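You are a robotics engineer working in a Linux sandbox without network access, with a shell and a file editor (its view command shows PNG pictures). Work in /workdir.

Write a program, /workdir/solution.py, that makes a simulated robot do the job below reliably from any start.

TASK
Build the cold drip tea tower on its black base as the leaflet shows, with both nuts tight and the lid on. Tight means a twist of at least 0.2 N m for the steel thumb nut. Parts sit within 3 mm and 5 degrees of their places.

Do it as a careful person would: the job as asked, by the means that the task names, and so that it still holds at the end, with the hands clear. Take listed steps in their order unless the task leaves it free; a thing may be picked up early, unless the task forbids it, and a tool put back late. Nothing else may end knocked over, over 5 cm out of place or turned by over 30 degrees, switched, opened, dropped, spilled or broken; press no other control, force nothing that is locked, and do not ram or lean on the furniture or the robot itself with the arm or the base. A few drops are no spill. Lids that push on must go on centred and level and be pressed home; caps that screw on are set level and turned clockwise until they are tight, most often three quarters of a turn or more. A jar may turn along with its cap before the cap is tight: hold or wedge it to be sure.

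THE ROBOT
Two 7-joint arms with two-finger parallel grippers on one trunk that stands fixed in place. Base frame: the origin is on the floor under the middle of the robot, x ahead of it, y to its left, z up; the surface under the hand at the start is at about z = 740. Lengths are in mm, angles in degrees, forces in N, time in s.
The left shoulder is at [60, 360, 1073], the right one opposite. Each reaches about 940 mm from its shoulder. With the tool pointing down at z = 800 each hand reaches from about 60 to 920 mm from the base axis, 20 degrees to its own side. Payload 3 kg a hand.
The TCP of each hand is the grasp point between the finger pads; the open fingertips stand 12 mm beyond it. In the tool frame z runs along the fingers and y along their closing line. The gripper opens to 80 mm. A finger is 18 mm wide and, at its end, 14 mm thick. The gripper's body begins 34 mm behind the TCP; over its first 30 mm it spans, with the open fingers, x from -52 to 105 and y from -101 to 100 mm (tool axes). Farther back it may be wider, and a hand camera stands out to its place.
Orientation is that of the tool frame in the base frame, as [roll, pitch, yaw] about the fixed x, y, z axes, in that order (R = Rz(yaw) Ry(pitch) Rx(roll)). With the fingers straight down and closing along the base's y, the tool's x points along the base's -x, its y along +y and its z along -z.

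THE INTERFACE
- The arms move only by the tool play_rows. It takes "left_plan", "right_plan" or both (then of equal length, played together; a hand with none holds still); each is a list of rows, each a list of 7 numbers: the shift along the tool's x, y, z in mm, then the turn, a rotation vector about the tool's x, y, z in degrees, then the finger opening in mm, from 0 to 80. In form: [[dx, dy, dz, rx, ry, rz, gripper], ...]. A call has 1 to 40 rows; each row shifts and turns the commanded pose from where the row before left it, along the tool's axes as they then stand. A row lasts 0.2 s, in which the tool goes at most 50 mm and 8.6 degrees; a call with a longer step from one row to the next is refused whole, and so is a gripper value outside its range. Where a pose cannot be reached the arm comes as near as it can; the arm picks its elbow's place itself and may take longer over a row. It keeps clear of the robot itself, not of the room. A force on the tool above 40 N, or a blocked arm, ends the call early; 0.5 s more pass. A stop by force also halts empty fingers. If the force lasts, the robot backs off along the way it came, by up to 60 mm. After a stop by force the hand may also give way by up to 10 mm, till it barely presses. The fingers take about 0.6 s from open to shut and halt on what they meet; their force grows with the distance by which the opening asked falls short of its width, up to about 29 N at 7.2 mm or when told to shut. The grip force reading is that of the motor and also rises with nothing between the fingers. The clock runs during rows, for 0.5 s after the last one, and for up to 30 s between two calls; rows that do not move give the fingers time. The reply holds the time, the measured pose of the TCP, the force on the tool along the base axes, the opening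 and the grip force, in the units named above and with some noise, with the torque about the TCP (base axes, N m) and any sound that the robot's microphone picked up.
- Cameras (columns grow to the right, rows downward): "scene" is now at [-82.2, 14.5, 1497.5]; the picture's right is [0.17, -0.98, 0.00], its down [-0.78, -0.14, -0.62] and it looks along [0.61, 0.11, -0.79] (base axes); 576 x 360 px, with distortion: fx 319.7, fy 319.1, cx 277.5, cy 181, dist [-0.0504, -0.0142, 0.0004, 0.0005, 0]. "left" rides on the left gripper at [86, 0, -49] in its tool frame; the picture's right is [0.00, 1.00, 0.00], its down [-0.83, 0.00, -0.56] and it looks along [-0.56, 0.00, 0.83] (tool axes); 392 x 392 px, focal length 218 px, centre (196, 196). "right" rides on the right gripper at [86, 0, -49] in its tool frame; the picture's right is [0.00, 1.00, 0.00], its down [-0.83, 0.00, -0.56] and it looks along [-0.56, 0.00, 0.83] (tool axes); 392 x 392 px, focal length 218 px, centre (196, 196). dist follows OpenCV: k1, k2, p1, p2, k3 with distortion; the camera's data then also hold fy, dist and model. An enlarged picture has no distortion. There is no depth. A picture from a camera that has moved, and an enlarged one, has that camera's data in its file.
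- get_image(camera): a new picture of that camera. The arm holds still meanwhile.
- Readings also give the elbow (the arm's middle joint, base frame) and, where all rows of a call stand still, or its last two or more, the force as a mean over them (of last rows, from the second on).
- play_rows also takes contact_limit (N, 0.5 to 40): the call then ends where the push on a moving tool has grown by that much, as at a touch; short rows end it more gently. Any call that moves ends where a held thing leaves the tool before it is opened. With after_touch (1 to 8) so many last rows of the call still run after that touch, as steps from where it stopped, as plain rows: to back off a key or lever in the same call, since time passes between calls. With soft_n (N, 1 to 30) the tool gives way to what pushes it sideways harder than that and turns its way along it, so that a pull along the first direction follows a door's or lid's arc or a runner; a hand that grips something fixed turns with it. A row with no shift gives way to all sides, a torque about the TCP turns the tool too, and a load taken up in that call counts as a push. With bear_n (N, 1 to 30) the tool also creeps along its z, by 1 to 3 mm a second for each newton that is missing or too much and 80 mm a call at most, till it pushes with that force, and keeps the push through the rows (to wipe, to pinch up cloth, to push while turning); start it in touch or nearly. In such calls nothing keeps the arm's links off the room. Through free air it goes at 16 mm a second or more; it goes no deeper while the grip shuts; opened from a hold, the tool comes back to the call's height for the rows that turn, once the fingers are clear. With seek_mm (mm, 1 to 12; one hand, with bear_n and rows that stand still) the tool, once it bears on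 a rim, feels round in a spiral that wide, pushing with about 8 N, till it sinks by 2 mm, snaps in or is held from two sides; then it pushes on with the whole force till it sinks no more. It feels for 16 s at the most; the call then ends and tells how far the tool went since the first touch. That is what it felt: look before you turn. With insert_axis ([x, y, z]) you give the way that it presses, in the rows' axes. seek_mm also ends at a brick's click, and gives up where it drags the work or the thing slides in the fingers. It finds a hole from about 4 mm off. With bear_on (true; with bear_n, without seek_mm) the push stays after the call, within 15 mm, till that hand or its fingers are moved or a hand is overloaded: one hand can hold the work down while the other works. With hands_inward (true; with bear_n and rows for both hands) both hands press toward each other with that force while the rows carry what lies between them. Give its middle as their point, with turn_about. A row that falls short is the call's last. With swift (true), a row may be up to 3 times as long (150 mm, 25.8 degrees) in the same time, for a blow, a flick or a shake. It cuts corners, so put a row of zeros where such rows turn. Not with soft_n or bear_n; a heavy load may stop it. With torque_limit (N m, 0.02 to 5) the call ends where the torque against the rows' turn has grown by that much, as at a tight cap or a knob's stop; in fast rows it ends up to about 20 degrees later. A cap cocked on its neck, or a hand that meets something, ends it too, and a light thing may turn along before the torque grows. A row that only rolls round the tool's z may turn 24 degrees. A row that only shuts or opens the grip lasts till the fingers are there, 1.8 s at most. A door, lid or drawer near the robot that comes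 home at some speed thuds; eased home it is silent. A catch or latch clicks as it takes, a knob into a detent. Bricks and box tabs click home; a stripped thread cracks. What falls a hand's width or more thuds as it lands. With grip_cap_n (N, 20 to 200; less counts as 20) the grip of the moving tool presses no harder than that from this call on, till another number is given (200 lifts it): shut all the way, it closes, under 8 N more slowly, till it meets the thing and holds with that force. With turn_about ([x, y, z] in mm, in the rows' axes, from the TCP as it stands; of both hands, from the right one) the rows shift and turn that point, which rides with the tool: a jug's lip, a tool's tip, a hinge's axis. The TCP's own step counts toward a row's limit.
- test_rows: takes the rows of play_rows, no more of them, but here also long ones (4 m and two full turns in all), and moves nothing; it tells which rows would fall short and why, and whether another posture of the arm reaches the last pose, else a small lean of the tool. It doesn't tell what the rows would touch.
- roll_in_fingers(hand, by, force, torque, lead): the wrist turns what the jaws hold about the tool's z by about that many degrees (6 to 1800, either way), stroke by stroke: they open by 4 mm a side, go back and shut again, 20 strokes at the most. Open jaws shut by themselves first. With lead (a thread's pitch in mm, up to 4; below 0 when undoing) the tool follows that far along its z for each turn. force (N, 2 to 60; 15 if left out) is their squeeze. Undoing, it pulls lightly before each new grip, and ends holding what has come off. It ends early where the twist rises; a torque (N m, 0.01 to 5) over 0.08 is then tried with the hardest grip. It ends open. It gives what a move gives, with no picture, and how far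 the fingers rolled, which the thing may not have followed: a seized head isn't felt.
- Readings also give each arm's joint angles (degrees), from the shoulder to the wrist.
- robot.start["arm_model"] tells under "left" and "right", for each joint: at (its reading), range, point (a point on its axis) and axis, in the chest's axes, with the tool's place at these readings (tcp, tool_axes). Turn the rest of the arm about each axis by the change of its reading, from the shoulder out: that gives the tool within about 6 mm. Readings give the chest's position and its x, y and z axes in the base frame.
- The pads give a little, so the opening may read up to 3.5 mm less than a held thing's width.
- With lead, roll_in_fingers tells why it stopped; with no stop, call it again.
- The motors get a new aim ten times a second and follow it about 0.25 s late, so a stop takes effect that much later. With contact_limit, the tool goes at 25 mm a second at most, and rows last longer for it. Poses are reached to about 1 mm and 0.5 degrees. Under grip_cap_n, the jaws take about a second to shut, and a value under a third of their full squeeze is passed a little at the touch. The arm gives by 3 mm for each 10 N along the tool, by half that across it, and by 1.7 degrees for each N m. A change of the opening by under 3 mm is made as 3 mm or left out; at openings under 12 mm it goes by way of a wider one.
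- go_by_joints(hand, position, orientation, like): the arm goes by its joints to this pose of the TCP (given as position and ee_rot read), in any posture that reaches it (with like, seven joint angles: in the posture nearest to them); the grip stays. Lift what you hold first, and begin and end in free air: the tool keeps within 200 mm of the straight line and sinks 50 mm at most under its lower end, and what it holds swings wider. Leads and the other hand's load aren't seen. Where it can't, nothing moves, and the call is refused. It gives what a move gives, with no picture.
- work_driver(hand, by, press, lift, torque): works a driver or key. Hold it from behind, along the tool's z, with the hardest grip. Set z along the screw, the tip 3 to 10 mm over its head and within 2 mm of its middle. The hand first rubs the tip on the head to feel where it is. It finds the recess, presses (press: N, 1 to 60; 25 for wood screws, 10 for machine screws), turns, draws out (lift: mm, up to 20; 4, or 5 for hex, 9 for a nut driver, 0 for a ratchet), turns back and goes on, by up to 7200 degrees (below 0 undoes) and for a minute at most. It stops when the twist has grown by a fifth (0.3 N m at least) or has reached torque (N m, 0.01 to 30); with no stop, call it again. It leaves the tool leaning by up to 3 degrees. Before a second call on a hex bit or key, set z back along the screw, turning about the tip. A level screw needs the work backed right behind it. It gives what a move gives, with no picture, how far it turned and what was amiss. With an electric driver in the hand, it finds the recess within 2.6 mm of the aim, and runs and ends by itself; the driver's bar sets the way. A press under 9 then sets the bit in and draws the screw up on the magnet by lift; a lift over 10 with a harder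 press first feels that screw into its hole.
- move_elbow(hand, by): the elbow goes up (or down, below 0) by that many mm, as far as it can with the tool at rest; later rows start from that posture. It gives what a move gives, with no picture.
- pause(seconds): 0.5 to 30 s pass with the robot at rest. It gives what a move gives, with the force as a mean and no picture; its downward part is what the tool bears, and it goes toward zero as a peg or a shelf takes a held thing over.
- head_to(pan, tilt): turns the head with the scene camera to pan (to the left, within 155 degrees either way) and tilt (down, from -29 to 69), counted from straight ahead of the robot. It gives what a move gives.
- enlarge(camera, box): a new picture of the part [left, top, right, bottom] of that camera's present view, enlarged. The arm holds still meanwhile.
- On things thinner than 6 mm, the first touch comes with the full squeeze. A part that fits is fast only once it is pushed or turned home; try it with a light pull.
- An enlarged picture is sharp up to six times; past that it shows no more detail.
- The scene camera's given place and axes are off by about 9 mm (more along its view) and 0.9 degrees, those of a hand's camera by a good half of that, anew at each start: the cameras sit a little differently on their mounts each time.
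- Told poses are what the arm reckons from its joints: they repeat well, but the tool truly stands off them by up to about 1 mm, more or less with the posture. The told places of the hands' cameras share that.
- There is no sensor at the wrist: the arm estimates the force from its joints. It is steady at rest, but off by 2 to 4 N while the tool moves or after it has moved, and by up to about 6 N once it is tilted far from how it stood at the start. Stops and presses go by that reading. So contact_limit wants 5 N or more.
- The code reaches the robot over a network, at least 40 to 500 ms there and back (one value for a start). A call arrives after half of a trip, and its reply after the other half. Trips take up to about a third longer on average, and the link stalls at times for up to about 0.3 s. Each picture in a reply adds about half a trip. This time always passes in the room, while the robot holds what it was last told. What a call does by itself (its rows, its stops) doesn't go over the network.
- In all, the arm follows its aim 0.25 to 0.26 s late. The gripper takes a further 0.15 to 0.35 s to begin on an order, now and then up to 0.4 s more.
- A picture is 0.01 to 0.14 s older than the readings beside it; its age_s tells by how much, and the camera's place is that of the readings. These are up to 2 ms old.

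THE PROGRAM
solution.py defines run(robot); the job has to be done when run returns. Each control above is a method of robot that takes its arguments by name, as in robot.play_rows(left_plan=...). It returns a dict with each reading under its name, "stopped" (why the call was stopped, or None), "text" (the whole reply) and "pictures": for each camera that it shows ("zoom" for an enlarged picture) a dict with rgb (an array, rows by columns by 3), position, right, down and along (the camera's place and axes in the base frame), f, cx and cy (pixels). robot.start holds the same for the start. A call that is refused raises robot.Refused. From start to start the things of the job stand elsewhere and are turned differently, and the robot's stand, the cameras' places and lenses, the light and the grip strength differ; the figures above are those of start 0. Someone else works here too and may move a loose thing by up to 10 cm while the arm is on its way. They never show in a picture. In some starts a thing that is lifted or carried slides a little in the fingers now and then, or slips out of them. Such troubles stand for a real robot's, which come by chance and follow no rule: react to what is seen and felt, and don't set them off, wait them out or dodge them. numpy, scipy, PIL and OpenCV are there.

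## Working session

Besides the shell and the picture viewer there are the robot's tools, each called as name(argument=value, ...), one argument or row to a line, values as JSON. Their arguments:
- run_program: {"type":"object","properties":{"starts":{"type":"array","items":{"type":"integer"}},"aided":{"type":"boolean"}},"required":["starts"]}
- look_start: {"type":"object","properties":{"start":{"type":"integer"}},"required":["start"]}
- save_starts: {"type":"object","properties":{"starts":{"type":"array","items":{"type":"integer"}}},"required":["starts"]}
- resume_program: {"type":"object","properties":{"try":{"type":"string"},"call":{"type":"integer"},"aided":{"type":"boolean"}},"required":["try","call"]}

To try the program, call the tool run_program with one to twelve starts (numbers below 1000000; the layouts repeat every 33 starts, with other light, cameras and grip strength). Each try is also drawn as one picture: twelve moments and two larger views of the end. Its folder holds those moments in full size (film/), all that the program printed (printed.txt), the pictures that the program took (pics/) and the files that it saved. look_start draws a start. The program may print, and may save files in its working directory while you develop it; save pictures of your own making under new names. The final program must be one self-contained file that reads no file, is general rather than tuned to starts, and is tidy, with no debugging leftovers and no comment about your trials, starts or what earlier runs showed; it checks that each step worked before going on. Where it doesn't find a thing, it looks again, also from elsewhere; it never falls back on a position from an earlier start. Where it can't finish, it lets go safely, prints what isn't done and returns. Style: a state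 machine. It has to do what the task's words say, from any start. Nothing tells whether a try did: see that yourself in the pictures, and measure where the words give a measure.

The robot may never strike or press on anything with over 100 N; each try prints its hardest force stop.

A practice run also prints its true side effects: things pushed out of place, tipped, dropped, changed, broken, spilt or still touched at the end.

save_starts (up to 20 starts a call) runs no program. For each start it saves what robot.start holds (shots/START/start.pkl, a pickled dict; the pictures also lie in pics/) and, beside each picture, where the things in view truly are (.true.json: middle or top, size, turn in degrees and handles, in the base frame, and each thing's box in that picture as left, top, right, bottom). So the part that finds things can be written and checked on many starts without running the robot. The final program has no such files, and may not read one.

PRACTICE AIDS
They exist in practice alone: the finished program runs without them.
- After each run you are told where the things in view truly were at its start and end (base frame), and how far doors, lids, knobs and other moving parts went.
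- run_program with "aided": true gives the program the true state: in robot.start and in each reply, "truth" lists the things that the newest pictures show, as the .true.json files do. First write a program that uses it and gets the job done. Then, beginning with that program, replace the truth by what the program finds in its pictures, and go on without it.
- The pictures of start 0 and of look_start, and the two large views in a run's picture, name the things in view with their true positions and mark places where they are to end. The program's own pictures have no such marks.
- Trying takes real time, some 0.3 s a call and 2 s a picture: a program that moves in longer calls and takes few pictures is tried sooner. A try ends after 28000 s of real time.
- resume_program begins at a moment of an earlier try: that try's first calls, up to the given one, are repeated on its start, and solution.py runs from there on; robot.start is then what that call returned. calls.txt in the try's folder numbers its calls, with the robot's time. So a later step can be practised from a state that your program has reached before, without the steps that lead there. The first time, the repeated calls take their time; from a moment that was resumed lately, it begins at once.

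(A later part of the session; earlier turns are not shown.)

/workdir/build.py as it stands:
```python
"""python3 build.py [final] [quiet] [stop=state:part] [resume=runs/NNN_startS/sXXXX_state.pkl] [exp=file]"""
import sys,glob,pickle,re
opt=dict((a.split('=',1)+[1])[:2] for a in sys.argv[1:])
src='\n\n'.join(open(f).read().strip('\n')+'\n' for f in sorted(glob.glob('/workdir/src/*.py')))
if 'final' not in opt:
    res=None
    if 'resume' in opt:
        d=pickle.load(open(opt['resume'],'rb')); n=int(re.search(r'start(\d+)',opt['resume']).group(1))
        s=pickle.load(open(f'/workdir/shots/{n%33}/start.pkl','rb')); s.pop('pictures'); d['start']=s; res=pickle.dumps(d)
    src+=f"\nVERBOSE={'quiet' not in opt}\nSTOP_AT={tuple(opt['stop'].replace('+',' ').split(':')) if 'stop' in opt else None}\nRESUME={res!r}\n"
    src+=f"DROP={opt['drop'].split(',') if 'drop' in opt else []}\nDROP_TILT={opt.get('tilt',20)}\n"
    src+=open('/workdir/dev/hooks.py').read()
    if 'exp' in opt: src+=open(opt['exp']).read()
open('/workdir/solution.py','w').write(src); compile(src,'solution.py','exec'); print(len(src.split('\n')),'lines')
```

```bash
cd /workdir && wc -l src/*.py dev/*.py build.py && cat src/g_task.py
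```

```text
   125 src/a_geometry.py
   354 src/b_shapes.py
   440 src/c_vision.py
   329 src/d_arm.py
   173 src/e_scene.py
   249 src/f_planner.py
   443 src/g_task.py
   111 dev/ba.py
    38 dev/ba2.py
    28 dev/ba3.py
    41 dev/col.py
    91 dev/dry.py
    42 dev/e1.py
    17 dev/e2.py
    23 dev/e3.py
    43 dev/e4.py
    30 dev/e5.py
    62 dev/h.py
   172 dev/hooks.py
   137 dev/hooks_v1.py
    53 dev/lib.py
    30 dev/mc.py
    12 dev/mont.py
     6 dev/ov.py
    19 dev/rect.py
     2 dev/sub.py
    10 dev/t1.py
    37 dev/t10.py
    13 dev/t11.py
    14 dev/t12.py
     7 dev/t13.py
    18 dev/t14.py
    13 dev/t15.py
    12 dev/t16.py
    30 dev/t17.py
    13 dev/t18.py
     8 dev/t19.py
    15 dev/t2.py
    13 dev/t20.py
    20 dev/t3.py
    35 dev/t4.py
    25 dev/t5.py
    20 dev/t6.py
    29 dev/t7.py
    12 dev/t8.py
    48 dev/t9.py
    14 build.py
  3476 total
# ---------------------------------------------------------------------------------------------
# The job
# ---------------------------------------------------------------------------------------------

class State(enum.Enum):
    """Each value is the name of the Builder's method for that state."""
    PARK = "park"
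    FIND_BASE = "find_base"
    CALIBRATE = "calibrate"
    SURVEY = "survey"
    CHOOSE = "choose"
    APPROACH = "approach"
    GRASP = "grasp"
    LIFT = "lift"
    SET_DOWN = "set_down"
    CARRY = "carry"
    ALIGN = "align"
    INSERT = "insert"
    TIGHTEN = "tighten"
    SETTLE = "settle"
    RELEASE = "release"
    CHECK = "check"
    RECOVER = "recover"
    ABANDON = "abandon"
    FINISH = "finish"
    DONE = "done"


OVER_PARTS, OVER_ALL = TABLE + 100, TABLE + 285
GAP = 7.0                   # between a part and its support, for the last look
NUT_TORQUE, NUT_PITCH = 0.35, 1.25
WELL_PLACED, PLACED = 1.8, 3.0
MOST_TROUBLES, MOST_PICKS, MOST_REGRIPS = 7, 16, 2      # for each part
# Where a part is aimed, try after try, beside the measured middle of its seat.
NUDGES = ((0, 0), (0, 0), (0.9, 0), (-0.5, 0.8), (-0.5, -0.8), (-1.7, 0), (0.9, 1.5), (0.9, -1.5))
QUARTERS = [(x, y, x + 200, y + 200) for x in (0, 192) for y in (0, 192)]
# Where a hand looks at the table from: x, y outwards on its own side, z, yaw inwards, tilt.
VIEWPOINTS = ((470, 220, 1230, 0, -15), (680, 150, 1120, 0, -15), (380, 330, 1120, 60, -5),
              (640, 300, 1120, 110, -5), (420, 60, 1130, -50, -10))


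class Builder:
    """The state machine: each state is a method that returns the next state."""

    def __init__(self, robot):
        self.robot, self.scene = robot, Scene()
        self.arms = [Arm(robot, "left"), Arm(robot, "right")]
        self.planner = Planner(self.scene, self.arms)
        self.steps = list(STEPS)    # those still to do
        self.count = Counter()      # of the troubles and tries with the present part
        self.arm = self.pick = None
        self.direct = False         # whether the pick takes the part straight into the tower
        self.tight = False          # whether the present part, if a nut, has reached its torque

    def run(self):
        state = State.PARK
        while state is not State.DONE:
            try:
                state = getattr(self, state.value)()
            except (Trouble, self.robot.Refused) as trouble:
                print(f"{state.value}, {self.step.part if self.steps else 'at the end'}: {trouble}")
                state = self.after_trouble(state)
        left = ", ".join(step.part for step in self.steps)
        print(f"Not done; these are not in the tower: {left}." if left else "The tower is built.")

    def after_trouble(self, state):
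        self.count["troubles"] += 1
        if state in (State.ABANDON, State.FINISH):
            return State.FINISH if state is State.ABANDON else State.DONE
        if self.count["troubles"] > MOST_TROUBLES:
            return State.ABANDON
        return state if state in (State.PARK, State.FIND_BASE, State.CALIBRATE) else State.RECOVER

    @property
    def step(self):
        return self.steps[0]

    @property
    def is_nut(self):
        return self.step.part.endswith("nut")

    @property
    def is_shelf(self):
        return self.step.part.endswith("shelf")

    # ----- moving and looking

    def other(self, arm):
        return self.arms[arm is self.arms[0]]

    def floor(self):
        return OVER_PARTS if "leaflet" in self.scene.places else OVER_ALL

    def stow(self, arm):
        if apart(arm.pose, arm.home)[0] > 10:
            other = self.other(arm)
            cloud = np.vstack([cloud_of(self.scene.bodies()), other.chain.cloud(other.joints)])
            arm.travel(arm.home, cloud, self.floor())

    def travel(self, arm, goal):
        self.stow(self.other(arm))
        arm.travel(goal, self.planner.cloud(arm), self.floor())

    def back_off(self, arm):
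        """Takes the hand and its load up, as far as the arm can, till they are clear of what is near."""
        near = "base" in self.scene.places and self.scene.over_base(arm.pose[:3, 3], 20)
        way = (self.scene.tower_top() + 23 if near else OVER_PARTS) - lowest(arm.pose, arm.corners())
        if way > 0:
            arm.glide(backed(arm.aim, way), 15.0)

    def measure_load(self, view):
        """Finds out how the part sits in the fingers, and returns it as the picture shows it."""
        fit = measure_held(view, self.arm.load)
        if fit.quality < 0.4:
            raise Trouble("the part is not seen in the fingers")
        self.arm.load = Body(self.arm.load.shape, fit.pose)
        return Body(self.arm.load.shape, view.tool @ fit.pose)

    def locate(self, name, view, held=()):
        if not self.scene.locate(name, [view], held):
            raise Trouble(f"the {name} is not where it was")

    def over_seat(self, height):
        """The tool pose that holds the part's foot at this height over its support's."""
        shape, pose = self.arm.held
        return shape.aligned(self.scene.seat(self.step, height), pose) @ inverse(self.arm.load.pose)

    def height_of(self, z):
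        return z - self.scene.places[self.step.support][2, 3]

    def foot_height(self):
        return self.height_of(self.arm.held.pose[2, 3])

    def rest_height(self):
        """The lowest height to which the fingers can take the part's foot."""
        fingertips = self.height_of(lowest(self.arm.pose, finger_shape(0).corners))
        return max(self.step.seat, self.foot_height() - fingertips + self.step.rim + 1.2)

    # ----- getting ready

    def park(self):
        for arm in self.arms:
            arm.rise(max(0.0, OVER_ALL + 40 - arm.pose[2, 3]))
        for arm in self.arms:
            self.stow(arm)
        return State.FIND_BASE

    def find_base(self):
        camera = Camera()
        for pan, tilt in ((0, 50), (20, 45), (-20, 55)):
            self.robot.head_to(pan=pan, tilt=tilt)
            view = View(self.robot.get_image(camera="scene")["pictures"]["scene"], camera)
            for fit in Chart([view], [], cell=4.0).candidates(SHAPES["base"], 1):
                if fit.quality > 0.5:
                    self.scene.places["base"] = fit.pose
                    return State.CALIBRATE
        raise Trouble("the base is not seen")

    def calibrate(self):
        """Each hand's camera finds its own mount from pictures of the base."""
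        for arm in self.arms:
            sightings, base, arm.camera.mount = [], self.scene.places["base"], np.eye(4)
            for pose in self.planner.views_of_base(arm):
                self.travel(arm, pose)
                if not sightings:
                    chart = Chart([arm.look()], [], base[:2, 3] - 280, base[:2, 3] + 280)
                    base = next((fit.pose for fit in chart.candidates(SHAPES["base"], 1)), base)
                view = arm.look(arm.frame_around(apply(base, ROUGH_BASE.corners * 1.15)))
                fit, sighting = sight_base(view, base, 25.0)
                if fit.quality > 0.6:
                    sightings.append(sighting)
                    base, miss = calibrate(arm.camera, sightings, base)
                    self.scene.places["base"] = base
            if len(sightings) < 4 or miss > 1.0:
                raise Trouble(f"the {arm.side} camera's pictures of the base do not agree")
        return State.SURVEY

    def survey(self):
        """Looks over the table, from one place after another, till every thing is found."""
        scene, part, views = self.scene, self.step.part, []
        for x, y, z, yaw, tilt in VIEWPOINTS:
            first = not views
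            for arm in self.arms[::-1]:
                self.travel(arm, tool_pose((x, y * arm.outwards, z), -yaw * arm.outwards, tilt))
                views += [arm.look(box) for box in QUARTERS]
            if first and scene.disturbed:
                scene.locate("base", views)
                for name in scene.review(views):
                    del scene.places[name]
            if "leaflet" not in scene.places:
                scene.find_leaflet(views)
            for name in SEARCH_ORDER:
                if name not in scene.places:
                    scene.find(name, views)
            if scene.disturbed and part not in scene.places and not scene.find_in_tower(self.step, views):
                scene.find_on_top(part, views)
            scene.find_table(views)
            if len(scene.places) == len(SHAPES):
                break
        for name in ("leaflet", part):
            if name not in scene.places:
                raise Trouble(f"the {name} is not seen")
        return State.CHOOSE

    # ----- taking a part

    def choose(self):
        if self.step.part not in self.scene.places:
            return State.SURVEY
        self.count["picks"] += 1
        if self.count["picks"] > MOST_PICKS:
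            return State.ABANDON
        self.pick, self.direct = self.planner.choose(self.step)
        self.arm = self.pick.arm
        return State.APPROACH

    def approach(self):
        """Comes over the part and looks whether it and its neighbours are as they were."""
        name, arm, scene = self.step.part, self.arm, self.scene
        planned = dict(scene.places)
        arm.set_fingers(self.pick.grip.opening)
        self.travel(arm, backed(self.pick.pose, self.pick.lift))
        view = arm.look()
        scene.review([view])
        self.locate(name, view)
        if scene.disturbed and not scene.in_seat(self.step, scene.places[name]):
            scene.inspect(name, [arm.look_at(scene.body(name))])
        moved = max(apart(pose, scene.places[other])[0] for other, pose in planned.items())
        if max(moved, self.follow_part(planned[name])) > 8:
            return State.CHOOSE
        return State.GRASP

    def follow_part(self, before):
        """Moves the pick along with the part's newly measured pose, and tells by how much it turned."""
        now = self.scene.places[self.step.part]
        turns = self.is_shelf or posture(now) == 1 or posture(now) != posture(before)
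        change = now @ inverse(before) if turns else frame((now - before)[:3, 3])
        self.pick = self.pick._replace(pose=change @ self.pick.pose)
        return apart(change, np.eye(4))[1]

    def grasp(self):
        """Goes down to the part, with a look at it half way and one at the end, and shuts the fingers."""
        name, arm, scene = self.step.part, self.arm, self.scene
        arm.go(backed(self.pick.pose, self.pick.lift))
        up = way_out(self.pick.pose)
        for way, pace in ((35.0, 5.0), (0.0, 2.5)):
            if arm.lower([((arm.pose - self.pick.pose)[:3, 3] @ up - way, pace)], up=up):
                raise Trouble("the hand met something on its way to the part")
            before = scene.places[name]
            if not scene.confirm(name, [arm.look_at(scene.body(name))], 4.0):
                raise Trouble("the part is not under the fingers")
            self.follow_part(before)
            arm.steer(backed(self.pick.pose, way), tolerance=0.7, tries=2)
        # The fingers will centre the part between them, and leave it as it is in the other two ways.
        pose = SHAPES[name].aligned(scene.places[name], self.pick.pose)
        planned, found = inverse(self.pick.pose) @ pose, inverse(arm.pose) @ pose
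        load = Body(SHAPES[name], shifted(planned, (found - planned)[:3, 3] * [1, 0, 1]))
        if not arm.take(load, self.pick.grip.width):
            raise Trouble("the fingers did not shut on the part")
        del scene.places[name]
        self.count["nudges"] = self.count["setbacks"] = 0
        return State.LIFT

    def lift(self):
        """Lifts the part; one that has been taken again in its seat stays in there."""
        step, arm = self.step, self.arm
        if self.direct and self.scene.in_seat(step, arm.held.pose):
            if self.is_nut:
                return State.TIGHTEN
            arm.rise(2.0)
            self.measure_load(arm.look_at(arm.held))
            return State.INSERT
        arm.go(backed(arm.aim, self.pick.lift), 25.0)
        return State.CARRY if self.direct else State.SET_DOWN

    def set_down(self):
        """Puts the part on a free spot from which it can be taken anew."""
        step, arm, opening = self.step, self.arm, self.pick.grip.opening
        self.measure_load(arm.look_at(arm.held))
        rest = self.planner.relay(step, arm, arm.load, opening, self.planner.seaters(step))
        if rest is None:
            raise Trouble("there is no free spot for the part")
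        letting_go = rest.tool @ arm.load.pose
        self.travel(arm, backed(rest.tool, rest.lift))
        view = arm.look()
        self.scene.review([view])
        self.measure_load(view)
        goal = letting_go @ inverse(arm.load.pose)
        goal = shifted(goal, max(0.0, TABLE + 1.5 - lowest(goal, finger_shape(round(opening)).corners)) * UP)
        arm.go(backed(goal, rest.lift))
        spare = min(4.0, lowest(goal, finger_shape(round(opening)).corners) - TABLE - 1.5)
        arm.lower([(rest.lift - 6, 5.0), (6 + spare, 0.8)], up=way_out(goal))
        if arm.pose[2, 3] > goal[2, 3] + 5:
            raise Trouble("the part met something over the table")
        self.scene.places[step.part] = rest.pose
        arm.let_go(opening)
        arm.go(backed(arm.aim, rest.lift), 25.0)
        self.locate(step.part, arm.look())
        return State.CHOOSE

    # ----- putting it into the tower

    def carry(self):
        """Brings the part over the tower and measures both."""
        step, arm, seat = self.step, self.arm, self.scene.seat(self.step)
        seated, merit = self.planner.seating(arm, step, inverse(arm.load.pose), self.pick.grip.width + 6)
        if not np.isfinite(merit) or not workable(seated):
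            return State.SET_DOWN
        over = shifted(seated, (self.scene.tower_top() + 25 - seat[2, 3]) * UP)
        if self.is_shelf:
            # It would hide the posts, so it is held aside: away from the hand, or towards the arm.
            side = (seat - seated)[:3, 3] + (arm.chain.shoulder - seat[:3, 3]) / 100
            over = shifted(over, 77 * np.sign(side @ seat[:3, 1]) * seat[:3, 1])
        self.travel(arm, over)
        view = arm.look()
        self.locate("base", view, [self.measure_load(view)])
        return State.ALIGN

    def align(self):
        """Holds the part just over its seat, looks at both, and steers the one over the other."""
        step, arm, scene = self.step, self.arm, self.scene
        if self.foot_height() > step.entry + GAP + 3:
            arm.go(self.over_seat(max(step.entry + GAP, self.height_of(scene.tower_top() + 12))), 15.0)
            if arm.lower([(self.foot_height() - step.entry - GAP, 4.0)]):
                raise Trouble("the part met something over its place")
        corners = arm.load.shape.corners
        around = [apply(arm.held.pose, corners * [1.3, 1.3, 0.8]),
                  apply(scene.seat(step, step.entry - 8), corners * [1.3, 1.3, 0])]
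        view = arm.look(arm.frame_around(np.vstack(around)))
        held = [self.measure_load(view)]
        if not self.is_shelf and not scene.adjust(step.support, [view], held):
            self.locate("base", arm.look(), held)
        goal = shifted(self.over_seat(step.entry + GAP - 3), (*NUDGES[self.count["nudges"]], 0))
        if apart(arm.pose, goal)[0] > 12:
            raise Trouble("the part and its seat are far apart")
        arm.steer(goal, arm.load.pose[:3, 3])
        return State.INSERT

    def insert(self):
        """Lowers the part into its seat; if it catches, lifts it for another try."""
        step, arm, height = self.step, self.arm, self.foot_height()
        if self.is_nut:
            arm.lower([(height - step.seat, 0.7)])
            if self.foot_height() < step.entry - 1.2:
                return State.TIGHTEN
        else:
            inside, nearly = min(height, step.entry - 3), self.rest_height() + 2
            caught = arm.lower([(height - inside, 0.8), (inside - nearly, max(1.0, (inside - nearly) / 30))])
            if caught and self.is_shelf and nearly < self.foot_height() < step.entry - 2:
                arm.feel_in()
            if self.foot_height() < nearly + 1.5:
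                return State.SETTLE
        self.count["nudges"] += 1
        if self.count["nudges"] >= len(NUDGES):
            self.count["nudges"] = 0
            raise Trouble("the part does not go in")
        arm.rise(step.entry + GAP - self.foot_height(), 6.0)
        return State.ALIGN

    def tighten(self):
        step, arm = self.step, self.arm
        self.scene.places[step.part] = self.scene.seat(step)
        deepest = arm.pose[2, 3] - (self.foot_height() - step.seat) - 2.5
        for _ in range(5):
            self.tight = arm.screw(NUT_TORQUE, NUT_PITCH)
            if arm.stopped or arm.pose[2, 3] < deepest:
                break
        return State.RELEASE

    def settle(self):
        """Uses the seat's play to bring the part nearer to the tower's middle, and presses it home."""
        step, arm, rest = self.step, self.arm, self.rest_height()
        inwards = self.scene.place(step) - self.scene.seat(step)[:3, 3]
        goal = shifted(self.over_seat(rest + 2), inwards * min(1.0, 0.6 / (length(inwards) + 1e-6)))
        arm.steer(goal, arm.load.pose[:3, 3], tries=3)
        arm.lower([(self.foot_height() - rest + step.press / 2 * (rest <= step.seat), 0.6)], step.press)
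        if self.foot_height() > rest + 2:
            raise Trouble("the part does not go home")
        return State.RELEASE

    def release(self):
        step, arm = self.step, self.arm
        self.scene.places[step.part] = self.scene.seat(step)
        arm.let_go(self.pick.grip.width + (16 if step.rim else 6))
        arm.rise(max(45.0, self.scene.tower_top() + 35 - arm.pose[2, 3]), 15.0)
        return State.CHECK

    def check(self):
        """Measures the part against the tower; one that sits badly or is not tight is taken again."""
        step, arm, scene = self.step, self.arm, self.scene
        self.locate("base", arm.look_at(*scene.tower()))
        if not scene.find_in_tower(step, [arm.look_at(scene.body(step.part))]):
            raise Trouble("the part is not seen in its place")
        pose = scene.places[step.part]
        allowed = WELL_PLACED if self.count["regrips"] < MOST_REGRIPS else PLACED
        if length(pose[:3, 3] - scene.place(step)) > allowed or lean(pose) > 3 or self.is_nut and not self.tight:
            self.count["regrips"] += 1
            return State.CHOOSE
        scene.built.append(step.part)
        del self.steps[0]
        self.count, self.tight = Counter(), False
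        return State.CHOOSE if self.steps else State.FINISH

    # ----- after a trouble, and at the end

    def recover(self):
        """Backs off; a part that is still held is tried again, any other is looked for anew."""
        step, arm, scene = self.step, self.arm, self.scene
        if arm is None:
            return State.SURVEY
        if not arm.load:
            arm.set_fingers(max(arm.opening, self.pick.grip.width + 6))
        self.back_off(arm)
        if arm.load:
            self.count["setbacks"] += 1
            return State.CARRY if self.direct and self.count["setbacks"] == 1 else State.SET_DOWN
        scene.disturbed = True
        scene.places.pop(step.part, None)
        if scene.over_base(arm.pose[:3, 3]):
            if scene.find_in_tower(step, [arm.look_at(Body(SHAPES[step.part], scene.seat(step)))]):
                return State.CHECK
        return State.SURVEY

    def abandon(self):
        """Gives the job up; a part that is still held is put on the table."""
        if self.arm and self.arm.load:
            self.back_off(self.arm)
            self.set_down()
        return State.FINISH

    def finish(self):
        for arm in self.arms:
            if arm.load:
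                arm.lower([(lowest(arm.pose, arm.corners()) - TABLE + 3, 3.0)])
                arm.let_go(arm.width + 10)
            self.back_off(arm)
        for arm in self.arms:
            self.stow(arm)
        return State.DONE


def run(robot):
    Builder(robot).run()
```

```bash
cd /workdir && cat src/e_scene.py src/f_planner.py
```

```text
# ---------------------------------------------------------------------------------------------
# The things on the table
# ---------------------------------------------------------------------------------------------

# A part goes into its support at x along it.  Its foot meets the support at the height "entry"
# and comes to rest at the height "seat", where it is pressed with "press" N.  The fingertips
# have to stay over the height "rim".  Heights are counted from the support's foot.
Step = namedtuple("Step", "part support x entry seat press rim", defaults=(TOUCH, 0.0))
NUT_SEAT = UPPER_SHOULDER + SHELF_THICKNESS
STEPS = (
    Step("flask", "base", 0.0, RING_TOP, PLATE_TOP),
    Step("dark shelf", "base", 0.0, UPPER_SHOULDER, LOWER_SHOULDER),
    Step("green glass", "dark shelf", 0.0, SHELF_THICKNESS, SHELF_THICKNESS - SPIGOT),
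    Step("sieve", "green glass", 0.0, GREEN_HEIGHT, GREEN_FLOOR, rim=GREEN_HEIGHT),
    Step("pale shelf", "base", 0.0, POST_TOP, UPPER_SHOULDER),
    Step("first nut", "base", -POST_X, POST_TOP, NUT_SEAT),
    Step("second nut", "base", POST_X, POST_TOP, NUT_SEAT),
    Step("blue glass", "pale shelf", 0.0, SHELF_THICKNESS, SHELF_THICKNESS - SPIGOT),
    Step("lid", "blue glass", 0.0, BLUE_HEIGHT, BLUE_HEIGHT - LID_PLUG, press=12.0),
)
# The plainest parts are looked for first, so that the others cannot be mistaken for them.
SEARCH_ORDER = ("blue glass", "green glass", "flask", "pale shelf", "dark shelf", "lid", "sieve",
                "first nut", "second nut")
WORK_AREA = ((170, -520), (1040, 560))
SEEN = 0.5                  # the least match of a thing that counts as seen


class Scene:
    """Where the things are thought to be."""

    def __init__(self):
        self.places = {}            # the pose of each thing that has been found and is not held
        self.built = []             # the parts that are in the tower and have been checked
        self.table = None           # the outline of the table top
        self.disturbed = False      # whether parts may have fallen over
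        self.mistakes = []          # points where the next part was not, though it had seemed so

    def body(self, name):
        return Body(SHAPES[name], self.places[name])

    def bodies(self, *left_out):
        return [self.body(name) for name in self.places if name not in left_out]

    def tower(self):
        return [self.body(name) for name in ["base", *self.built]]

    def over_base(self, point, margin=0.0):
        return (abs(apply(inverse(self.places["base"]), point)[:2]) < np.add((90, 60), margin)).all()

    def tower_top(self):
        return corners_of(*(body for body in self.bodies() if self.over_base(body.pose[:3, 3])))[:, 2].max()

    def seat(self, step, height=None):
        """A part's pose in the middle of its support, or at a height over it."""
        return self.places[step.support] @ frame((step.x, 0, step.seat if height is None else height))

    def place(self, step):
        """The point where a part's foot belongs, however its support sits in the tower."""
        return np.r_[apply(self.places["base"], (step.x, 0, 0))[:2], self.seat(step)[2, 3]]

    def in_seat(self, step, pose):
        """Whether a part at that pose has entered its seat."""
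        foot = inverse(self.seat(step, step.entry)) @ pose
        return length(foot[:2, 3]) < 4 and step.seat - step.entry - 4 < foot[2, 3] < -2 and lean(foot) < 10

    def put(self, name, pose):
        """Notes a thing's pose; the whole tower goes along with any of its parts."""
        old = self.places.get(name, pose)
        pose = SHAPES[name].aligned(pose, old)
        if name == "base" or name in self.built:
            turn = bearing(pose[:3, 0]) - bearing(old[:3, 0]) if SHAPES[name].symmetry == 180 else 0.0
            change = frame((*pose[:2, 3], 0), turn) @ frame((*-old[:2, 3], 0))
            for member in {"base", *self.built} & set(self.places):
                self.places[member] = change @ self.places[member]
        if name not in self.places or name not in ("base", *self.built):
            self.places[name] = pose

    def target(self, name):
        """The shape by which a thing is measured, and the bodies that may hide it."""
        if name == "base":
            return Tower(self.tower()), self.bodies("base", *self.built)
        return SHAPES[name], self.bodies(name)

    def accept(self, name, views, fits, held=()):
        """Notes the fit that matches best, if it matches well enough, and tells whether it does."""
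        shape, others = self.target(name)
        bodies = [Body(shape, fit.pose) for fit in fits]
        matches = [fit.quality + 0.2 * colour_match(views, body, [*others, *held])
                   if fit.quality > SEEN - 0.2 else 0.0 for fit, body in zip(fits, bodies)]
        if max(matches, default=0) < SEEN:
            return False
        # Of two outlines that both match, the longer one explains more of the picture.
        sizes = [np.mean([len(outline_of(body, view.eye, [])[0]) for view in views]) for body in bodies]
        self.put(name, fits[np.argmax((np.array(matches) - SEEN) * sizes)].pose)
        return True

    def find_table(self, views):
        chart = Chart(views, self.bodies(), cell=8.0)
        seen = cv2.morphologyEx(np.uint8(chart.layer("table", 0) > 0.5), cv2.MORPH_OPEN, np.ones((5, 5)))
        things = [body.pose[:2, 3] for body in self.bodies()]
        self.table = cv2.convexHull(np.float32([*chart.cells[seen > 0], *things]))

    def on_table(self, point, margin):
        return cv2.pointPolygonTest(self.table, (float(point[0]), float(point[1])), True) > margin

    def find_leaflet(self, views):
        others = self.bodies("leaflet")
        for rough in Chart(views, others, cell=4.0).candidates(SHAPES["leaflet"], 1):
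            if rough.quality > 0.4:
                leaflet = Body(SHAPES["leaflet"], rough.pose)
                self.places["leaflet"] = measure(views, leaflet, others, reach=45.0, turn=7.0).pose

    def find(self, name, views, around=None, fallen=False, reach=150.0):
        """Looks for a thing on the table, everywhere or around a point, standing or also fallen."""
        shape, others = self.target(name)
        low, high = WORK_AREA if around is None else (around[:2] - reach - 120, around[:2] + reach + 120)
        allowed = None if around is None else lambda cells: length(cells - around[:2]) < reach
        chart = Chart(views, others, low, high)
        standing = [(measure(views, Body(shape, rough.pose), others, reach=9.0), rough.quality)
                    for rough in chart.candidates(shape, 5, allowed)]
        standing = [(fit.quality + colours, fit) for fit, colours in standing if fit.quality > SEEN - 0.15]
        fits = [max(standing, key=lambda entry: entry[0])[1]] if standing else []
        for point in chart.blobs(shape, 10 if shape.colour == "edge" else 3, allowed) if fallen else ():
            fits += measure_fallen(views, shape, point, others) if self.on_table(point, -10) else []
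        return self.accept(name, views, [fit for fit in fits if all(
            length(apply(fit.pose, shape.middle) - mistake) > 12 for mistake in self.mistakes)])

    def find_on_top(self, name, views):
        """Looks for a part on the base plate and on the shelves."""
        shape, others = self.target(name)
        tops = [apply(body.pose, body.shape.boxes[0][1] * UP) for body in others if body.shape.symmetry == 180]
        return any(self.accept(name, views, measure_fallen(views, shape, top, others, 84.0)) for top in tops)

    def find_in_tower(self, step, views):
        """Looks for a part in its seat, or caught on the way into it."""
        shape, others = self.target(step.part)
        seated = measure(views, Body(shape, self.seat(step)), others, 3.0, 2.0)
        offsets = grid(span(3, 1.5), span(3, 1.5), np.arange(0, step.entry - step.seat + 4, 1.5))
        rough = search(views, shape, [seated.pose], offsets, others, 1.5).pose
        slack = resting_slack(shape, rough, side=1.0, height=3.0, tilt=3.0)
        caught = refine(views, Body(shape, rough), others, slack)
        return self.accept(step.part, views, [caught if caught.quality > seated.quality + 0.1 else seated])

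    def confirm(self, name, views, reach=6.0, held=()):
        """Measures a thing where it is thought to be, and tells whether it is there."""
        shape, others = self.target(name)
        fit = measure(views, Body(shape, self.places[name]), [*others, *held], reach, turn=min(6.0, reach))
        return self.accept(name, views, [fit], held)

    def inspect(self, name, views):
        """Decides anew in which way a part rests where it is."""
        (shape, others), pose = self.target(name), self.places[name]
        point = np.r_[apply(pose, shape.middle)[:2], lowest(pose, shape.corners)]
        return self.accept(name, views, measure_fallen(views, shape, point, others, 9.0))

    def locate(self, name, views, held=()):
        """Measures a thing; if it has been moved, looks around for it."""
        return self.confirm(name, views, 12.0, held) or self.find(name, views, self.places[name][:3, 3])

    def review(self, views, held=()):
        """Locates the parts for later steps that the pictures show well, and names those that are gone."""
        later = [step.part for step in STEPS[len(self.built) + 1:] if step.part in self.places]
        return [name for name in later if shown(views, self.body(name), [*self.bodies(name), *held])
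                and not self.locate(name, views, held)]

    def adjust(self, name, views, held):
        """Corrects a thing's pose by what little of it the pictures show; tells whether it is there."""
        body = self.body(name)
        slack = resting_slack(*body, side=0.8, height=0.2, turn=0.15)
        fit = refine(views, body, [*self.bodies(name), *held], slack, (1.6, 1.1, 0.7))
        if fit.quality > 0.4:
            self.put(name, fit.pose)
        return fit.quality > 0.4
# ---------------------------------------------------------------------------------------------
# Grips, and the choice among them
# ---------------------------------------------------------------------------------------------

# pose is the tool's in the part's frame; seats tells whether the part can go into the tower so.
Grip = namedtuple("Grip", "pose width opening cost seats", defaults=(False,))
# lift is the way from the pose back to where the hand is free.
Pick = namedtuple("Pick", "arm grip pose lift merit")
# tool is the tool's pose for letting go of a part, and pose the part's after that.
Rest = namedtuple("Rest", "tool pose lift useful")

HOVER = 100.0
MOST_TILT = 51.0
TIP_GAP = 2.5               # between the fingertips and what a part rests on


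def round_grips(height, slanted_height, width, opening):
    """Grips on a standing round part; slanted ones reach farther."""
    grips = [Grip(tool_pose((0, 0, height), 0), width, opening, 0, True)]
    for tilt in (-15, 15, -22, 22, -30, 30, -38, 38, -45, 45):
        grips.append(Grip(tool_pose((0, 0, slanted_height), 0, tilt), width, opening, abs(tilt) / 6))
    return grips + [Grip(tool_pose((6, 0, slanted_height), 0, tilt), width, opening, 14) for tilt in (-22, -48)]


def shelf_grips(hole, low):
    """Grips on a shelf.  If it sits low, the hand passes the posts only with a finger in its hole."""
    inner = np.sqrt(hole ** 2 - 9 ** 2)
    grips = [Grip(tool_pose((0, side * (29 + inner) / 2, 14.5), 0), 29 - inner, 43 - inner, 20 * (not low), True)
             for side in (-1, 1)]
    for x, tilt in itertools.product((0, -30, 30, -60, 60), (0, -18, 18, -33, 33)):
        cost = abs(tilt) / 6 + abs(x) / 15
        grips.append(Grip(tool_pose((x, 0, 15 + 2 * bool(tilt)), 0, tilt), 58, 80, cost, not (low or cost)))
    for tilt in (0, -12, 12, -22, 22):
        inner = np.sqrt(hole ** 2 - (9 + abs(tilt) / 14) ** 2)
        pose = tool_pose(((82 + inner) / 2, -tilt / 12, 16.5), 90, tilt)
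        grips.append(Grip(pose, 82 - inner, 80, 8 + abs(tilt) / 3))
    return grips


STANDING_GRIPS = {
    "flask": round_grips(48, 46, 56, 76),
    "dark shelf": shelf_grips(19, low=True),
    "green glass": round_grips(64, 70, 52, 76),
    "sieve": round_grips(57, 53, 14, 40),
    "pale shelf": shelf_grips(16, low=False),
    "first nut": round_grips(16, 17, 25, 48),
    "second nut": round_grips(16, 17, 25, 48),
    "blue glass": round_grips(80, 86, 58, 80),
    "lid": round_grips(28, 29, 18, 44),
}
# For fallen parts: the grip's height on the axis where the fingers lean against it by 45, 90
# and 135 degrees, the width there, and the opening.
FALLEN_GRIPS = {
    "flask": ((44, 28, 16), 56, 76),
    "green glass": ((64, 50, 28), 52, 74),
    "sieve": ((49, 49, 49), 14, 40),
    "first nut": ((15, 10, 6), 25, 48),
    "second nut": ((15, 10, 6), 25, 48),
    "blue glass": ((82, 55, 29), 58, 80),
    "lid": ((10, 10, 8), 59, 80),
}


def grips_for(name, pose):
    if not posture(pose):
        return STANDING_GRIPS[name]
    (heights, width, opening), grips = FALLEN_GRIPS[name], []
    for slant, side in itertools.product((0, -15, 15, -30, 30, -38, 38, -45, 45, -50, 50), (-1, 1)):
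        tilt = wrapped(side * (lean(pose) + slant))
        height = np.interp(abs(tilt), (45, 90, 135), heights)
        grips.append(Grip(tool_pose((0, 0, height), 0, tilt), width, opening, abs(slant) / 6))
    return grips


def workable(tools):
    """Which of the tool poses point down enough, with a closing line that is level enough."""
    return (tools[..., 2, 2] < -np.cos(np.radians(MOST_TILT))) & (abs(tools[..., 2, 1]) < 0.45)


def ways_to_rest(shape, grip_pose, opening):
    """For a part held so: pairs of the tool's pose at letting go and the part's, most upright first.

    They are counted from a point of the table.  The part may be let go a little tipped.
    """
    ways = []
    for rest in shape.leans:
        for share, side in itertools.product((0, 0.5, -0.5, 1, -1), (1, -1) if 0 < rest < 180 else (1,)):
            tool = shape.resting(side * rest + share * shape.steady) @ grip_pose
            short = max(0.0, 1.5 - lowest(tool, finger_shape(round(opening)).corners))
            if workable(tool) and short < 4 and lowest(tool, PALM.corners) + short > 3.5:
                ways.append((shifted(tool, short * UP), shape.resting(side * rest)))
            if not shape.steady:
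                break
    return ways


def best_pose(arm, poses, cloud, opening, lift):
    """Of some tool poses that are come at from above, the index of the roomiest, and its merit."""
    ways = np.linspace(0, lift, int(lift / 35) + 2)
    joints, ease = arm.chain.solve(backed(poses[:, None], ways).reshape(-1, 4, 4))
    joints, ease = joints.reshape(len(poses), -1, 7), ease.reshape(len(poses), -1).min(1)

    def merit_of(index, count):
        gap = arm.chain.gaps(joints[index, :count], cloud, opening).min() if ease[index] >= 0 else 0.0
        return 12 * np.log(min(gap, 40) / 3) + 6 * np.log(min(ease[index] + 1, 40)) if gap > 2.5 else -np.inf

    # The whole way down is checked only for those that are best at its end.
    merits, checked = [merit_of(index, 1) for index in range(len(poses))], set()
    while (best := int(np.argmax(merits))) not in checked:
        merits[best] = merit_of(best, len(ways))
        checked.add(best)
    return best, merits[best]


# The wrist's twist, the hand's height, and the direction in which the camera then sees the base.
BASE_VIEWS = ((0, 1130, 0, 0), (-70, 1070, 0.5, -0.3), (-30, 1070, -0.5, -0.3), (30, 1050, 0, -0.45),
              (90, 1070, 0.5, -0.3), (125, 1070, -0.5, -0.3))


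class Planner:
    """Chooses hands, grips and places."""

    def __init__(self, scene, arms):
        self.scene, self.arms = scene, arms

    def cloud(self, arm, *left_out):
        """What that arm has to keep clear of while the other is stowed."""
        return np.vstack([cloud_of(self.scene.bodies(*left_out))]
                         + [other.stowed for other in self.arms if other is not arm])

    def cloud_at_seat(self, arm, step):
        return self.cloud(arm, step.part, *[step.support] * bool(step.rim))

    def lift(self, point):
        """How far the hand has to rise from a part that rests at the point till it is free."""
        return max(HOVER, (self.scene.tower_top() + 30 - point[2]) * self.scene.over_base(point, 125))

    def views_of_base(self, arm):
        """Tool poses that show the base from several sides and distances."""
        middle, cloud, found = self.scene.places["base"][:3, 3] + 105 * UP, self.cloud(arm), []
        outwards = bearing(middle - arm.chain.shoulder)
        for twist, height, aside, down in BASE_VIEWS:
            for share, tilt in itertools.product((1.0, 0.75, 0.5), (0, 10, 20)):
                pose = tool_pose((0, 0, height), outwards + share * twist * arm.chain.sense, tilt)
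                camera = pose @ CAMERA_MOUNT
                ray, way = camera[:3, :3] @ [aside * arm.chain.sense, down, 1], middle - camera[:3, 3]
                pose = shifted(pose, way - ray * way[2] / ray[2])
                joints, ease = arm.chain.solve(pose[None])
                if ease[0] > 8 and arm.chain.gaps(joints, cloud, 80)[0] > ROOM:
                    found.append(pose)
                    break
        return found

    def seating(self, arm, step, grip_pose, opening):
        """The best tool pose that seats the part held so, and its merit."""
        seat = self.scene.seat(step)
        poses = seat @ SHAPES[step.part].spins @ grip_pose
        lift = self.scene.tower_top() + 30 - seat[2, 3]
        index, merit = best_pose(arm, poses, self.cloud_at_seat(arm, step), opening, lift)
        return poses[index], merit

    def seaters(self, step):
        """The pairs of arm and grip that can seat the part, each with its merit."""
        merits = [(arm, grip, self.seating(arm, step, grip.pose, grip.width + 6)[1])
                  for arm in self.arms for grip in STANDING_GRIPS[step.part] if grip.seats]
        return [entry for entry in merits if np.isfinite(entry[2])]

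    def picks(self, step, pose, choices):
        """The ways to take the part at that pose, best first; a choice is an arm, a grip and a merit."""
        shape, found = SHAPES[step.part], []
        level = lowest(pose, shape.corners)
        lift = self.lift(np.r_[pose[:2, 3], level])
        if step.rim and self.scene.in_seat(step, pose):
            level = self.scene.seat(step, step.rim)[2, 3] - TIP_GAP / 2
            clouds = {arm: self.cloud_at_seat(arm, step) for arm in self.arms}
        else:
            clouds = {arm: self.cloud(arm, step.part) for arm in self.arms}
        for arm, grip, bonus in choices:
            tools = pose @ shape.spins @ grip.pose
            short = np.maximum(0, level + TIP_GAP - lowest(tools, finger_shape(round(grip.opening)).corners))
            tools = backed(tools, short / way_out(tools)[:, 2].clip(0.1))[workable(tools) & (short < 10)]
            if len(tools):
                index, merit = best_pose(arm, tools, clouds[arm], grip.opening, lift)
                merit += bonus - grip.cost - 20 * abs(tools[index, 2, 1])
                found += [Pick(arm, grip, tools[index], lift, merit)] if np.isfinite(merit) else []
        return sorted(found, key=lambda pick: -pick.merit)

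    def useful_picks(self, step, pose, seaters):
        """The picks that get a standing part into the tower, or a fallen one more upright."""
        if not posture(pose):
            return self.picks(step, pose, seaters)
        choices = []
        for grip in grips_for(step.part, pose):
            ways = ways_to_rest(SHAPES[step.part], grip.pose, grip.opening)
            if ways and posture(ways[0][1]) < posture(pose):
                choices += [(arm, grip, 0.0) for arm in self.arms]
        return self.picks(step, pose, choices)

    def spots(self, name):
        """Poses on the table with room around them for the part, the best first."""
        shape, cloud = SHAPES[name], cloud_of(self.scene.bodies(name))
        level, found = np.column_stack([cloud[:, :2], np.full(len(cloud), TABLE + 5)]), []
        yaws = np.arange(0, 180, 30) if shape.symmetry == 180 else [0]
        for x, y, yaw in grid(np.arange(280, 820, 35), np.arange(-420, 420, 35), yaws):
            pose = frame((x, y, TABLE), yaw)
            room = length(level - pose[:3, 3]).min() - shape.radius
            if shape.symmetry == 180 and -55 < room < 70:
                room = shape.distance(apply(inverse(pose), level)).min()
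            if room > 22 and self.scene.on_table((x, y), 90):
                found.append((apart(pose, self.scene.places["base"])[0] / 10 - min(room, 70), pose))
        return [pose for _, pose in sorted(found, key=lambda entry: entry[0])]

    def relay(self, step, arm, load, opening, seaters):
        """Where to set a held part down, as upright as can be, so that it can go on from there."""
        cloud, spots = self.cloud(arm, step.part), self.spots(step.part)[:90]
        best, most = None, -np.inf
        for tool, resting in ways_to_rest(load.shape, inverse(load.pose), opening):
            good = tried = 0
            for spot in spots:
                placings, lift = spot @ load.shape.spins, self.lift(spot[:3, 3])
                index, merit = best_pose(arm, placings @ tool, cloud, opening, lift)
                if np.isfinite(merit):
                    onward = self.useful_picks(step, placings[index] @ resting, seaters)
                    good, tried = good + bool(onward), tried + 1
                    merit += onward[0].merit - good if onward else -1000
                    rest = Rest(placings[index] @ tool, placings[index] @ resting, lift, bool(onward))
                    best, most = (rest, merit) if merit > most else (best, most)
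                if good == 8 or tried == 24:
                    break
            if good:
                break
        return best

    def choose(self, step):
        """How to take the part, and whether it can go straight into the tower."""
        shape, pose, seaters = *self.scene.body(step.part), self.seaters(step)
        if not seaters:
            raise Trouble("neither hand has room to put the part into the tower")
        useful = self.useful_picks(step, pose, seaters)
        if useful and not posture(pose):
            return useful[0], True
        choices = itertools.product(self.arms, grips_for(step.part, pose), [0.0])
        for picks, worst in ((useful, posture(pose) - 1), (self.picks(step, pose, choices), posture(pose))):
            for pick in picks[:6]:
                load = Body(shape, inverse(pick.pose) @ shape.aligned(pose, pick.pose))
                rest = self.relay(step, pick.arm, load, pick.grip.opening, seaters)
                if rest and rest.useful and posture(rest.pose) <= worst:
                    return pick, False
        raise Trouble("neither hand can get at the part")
```

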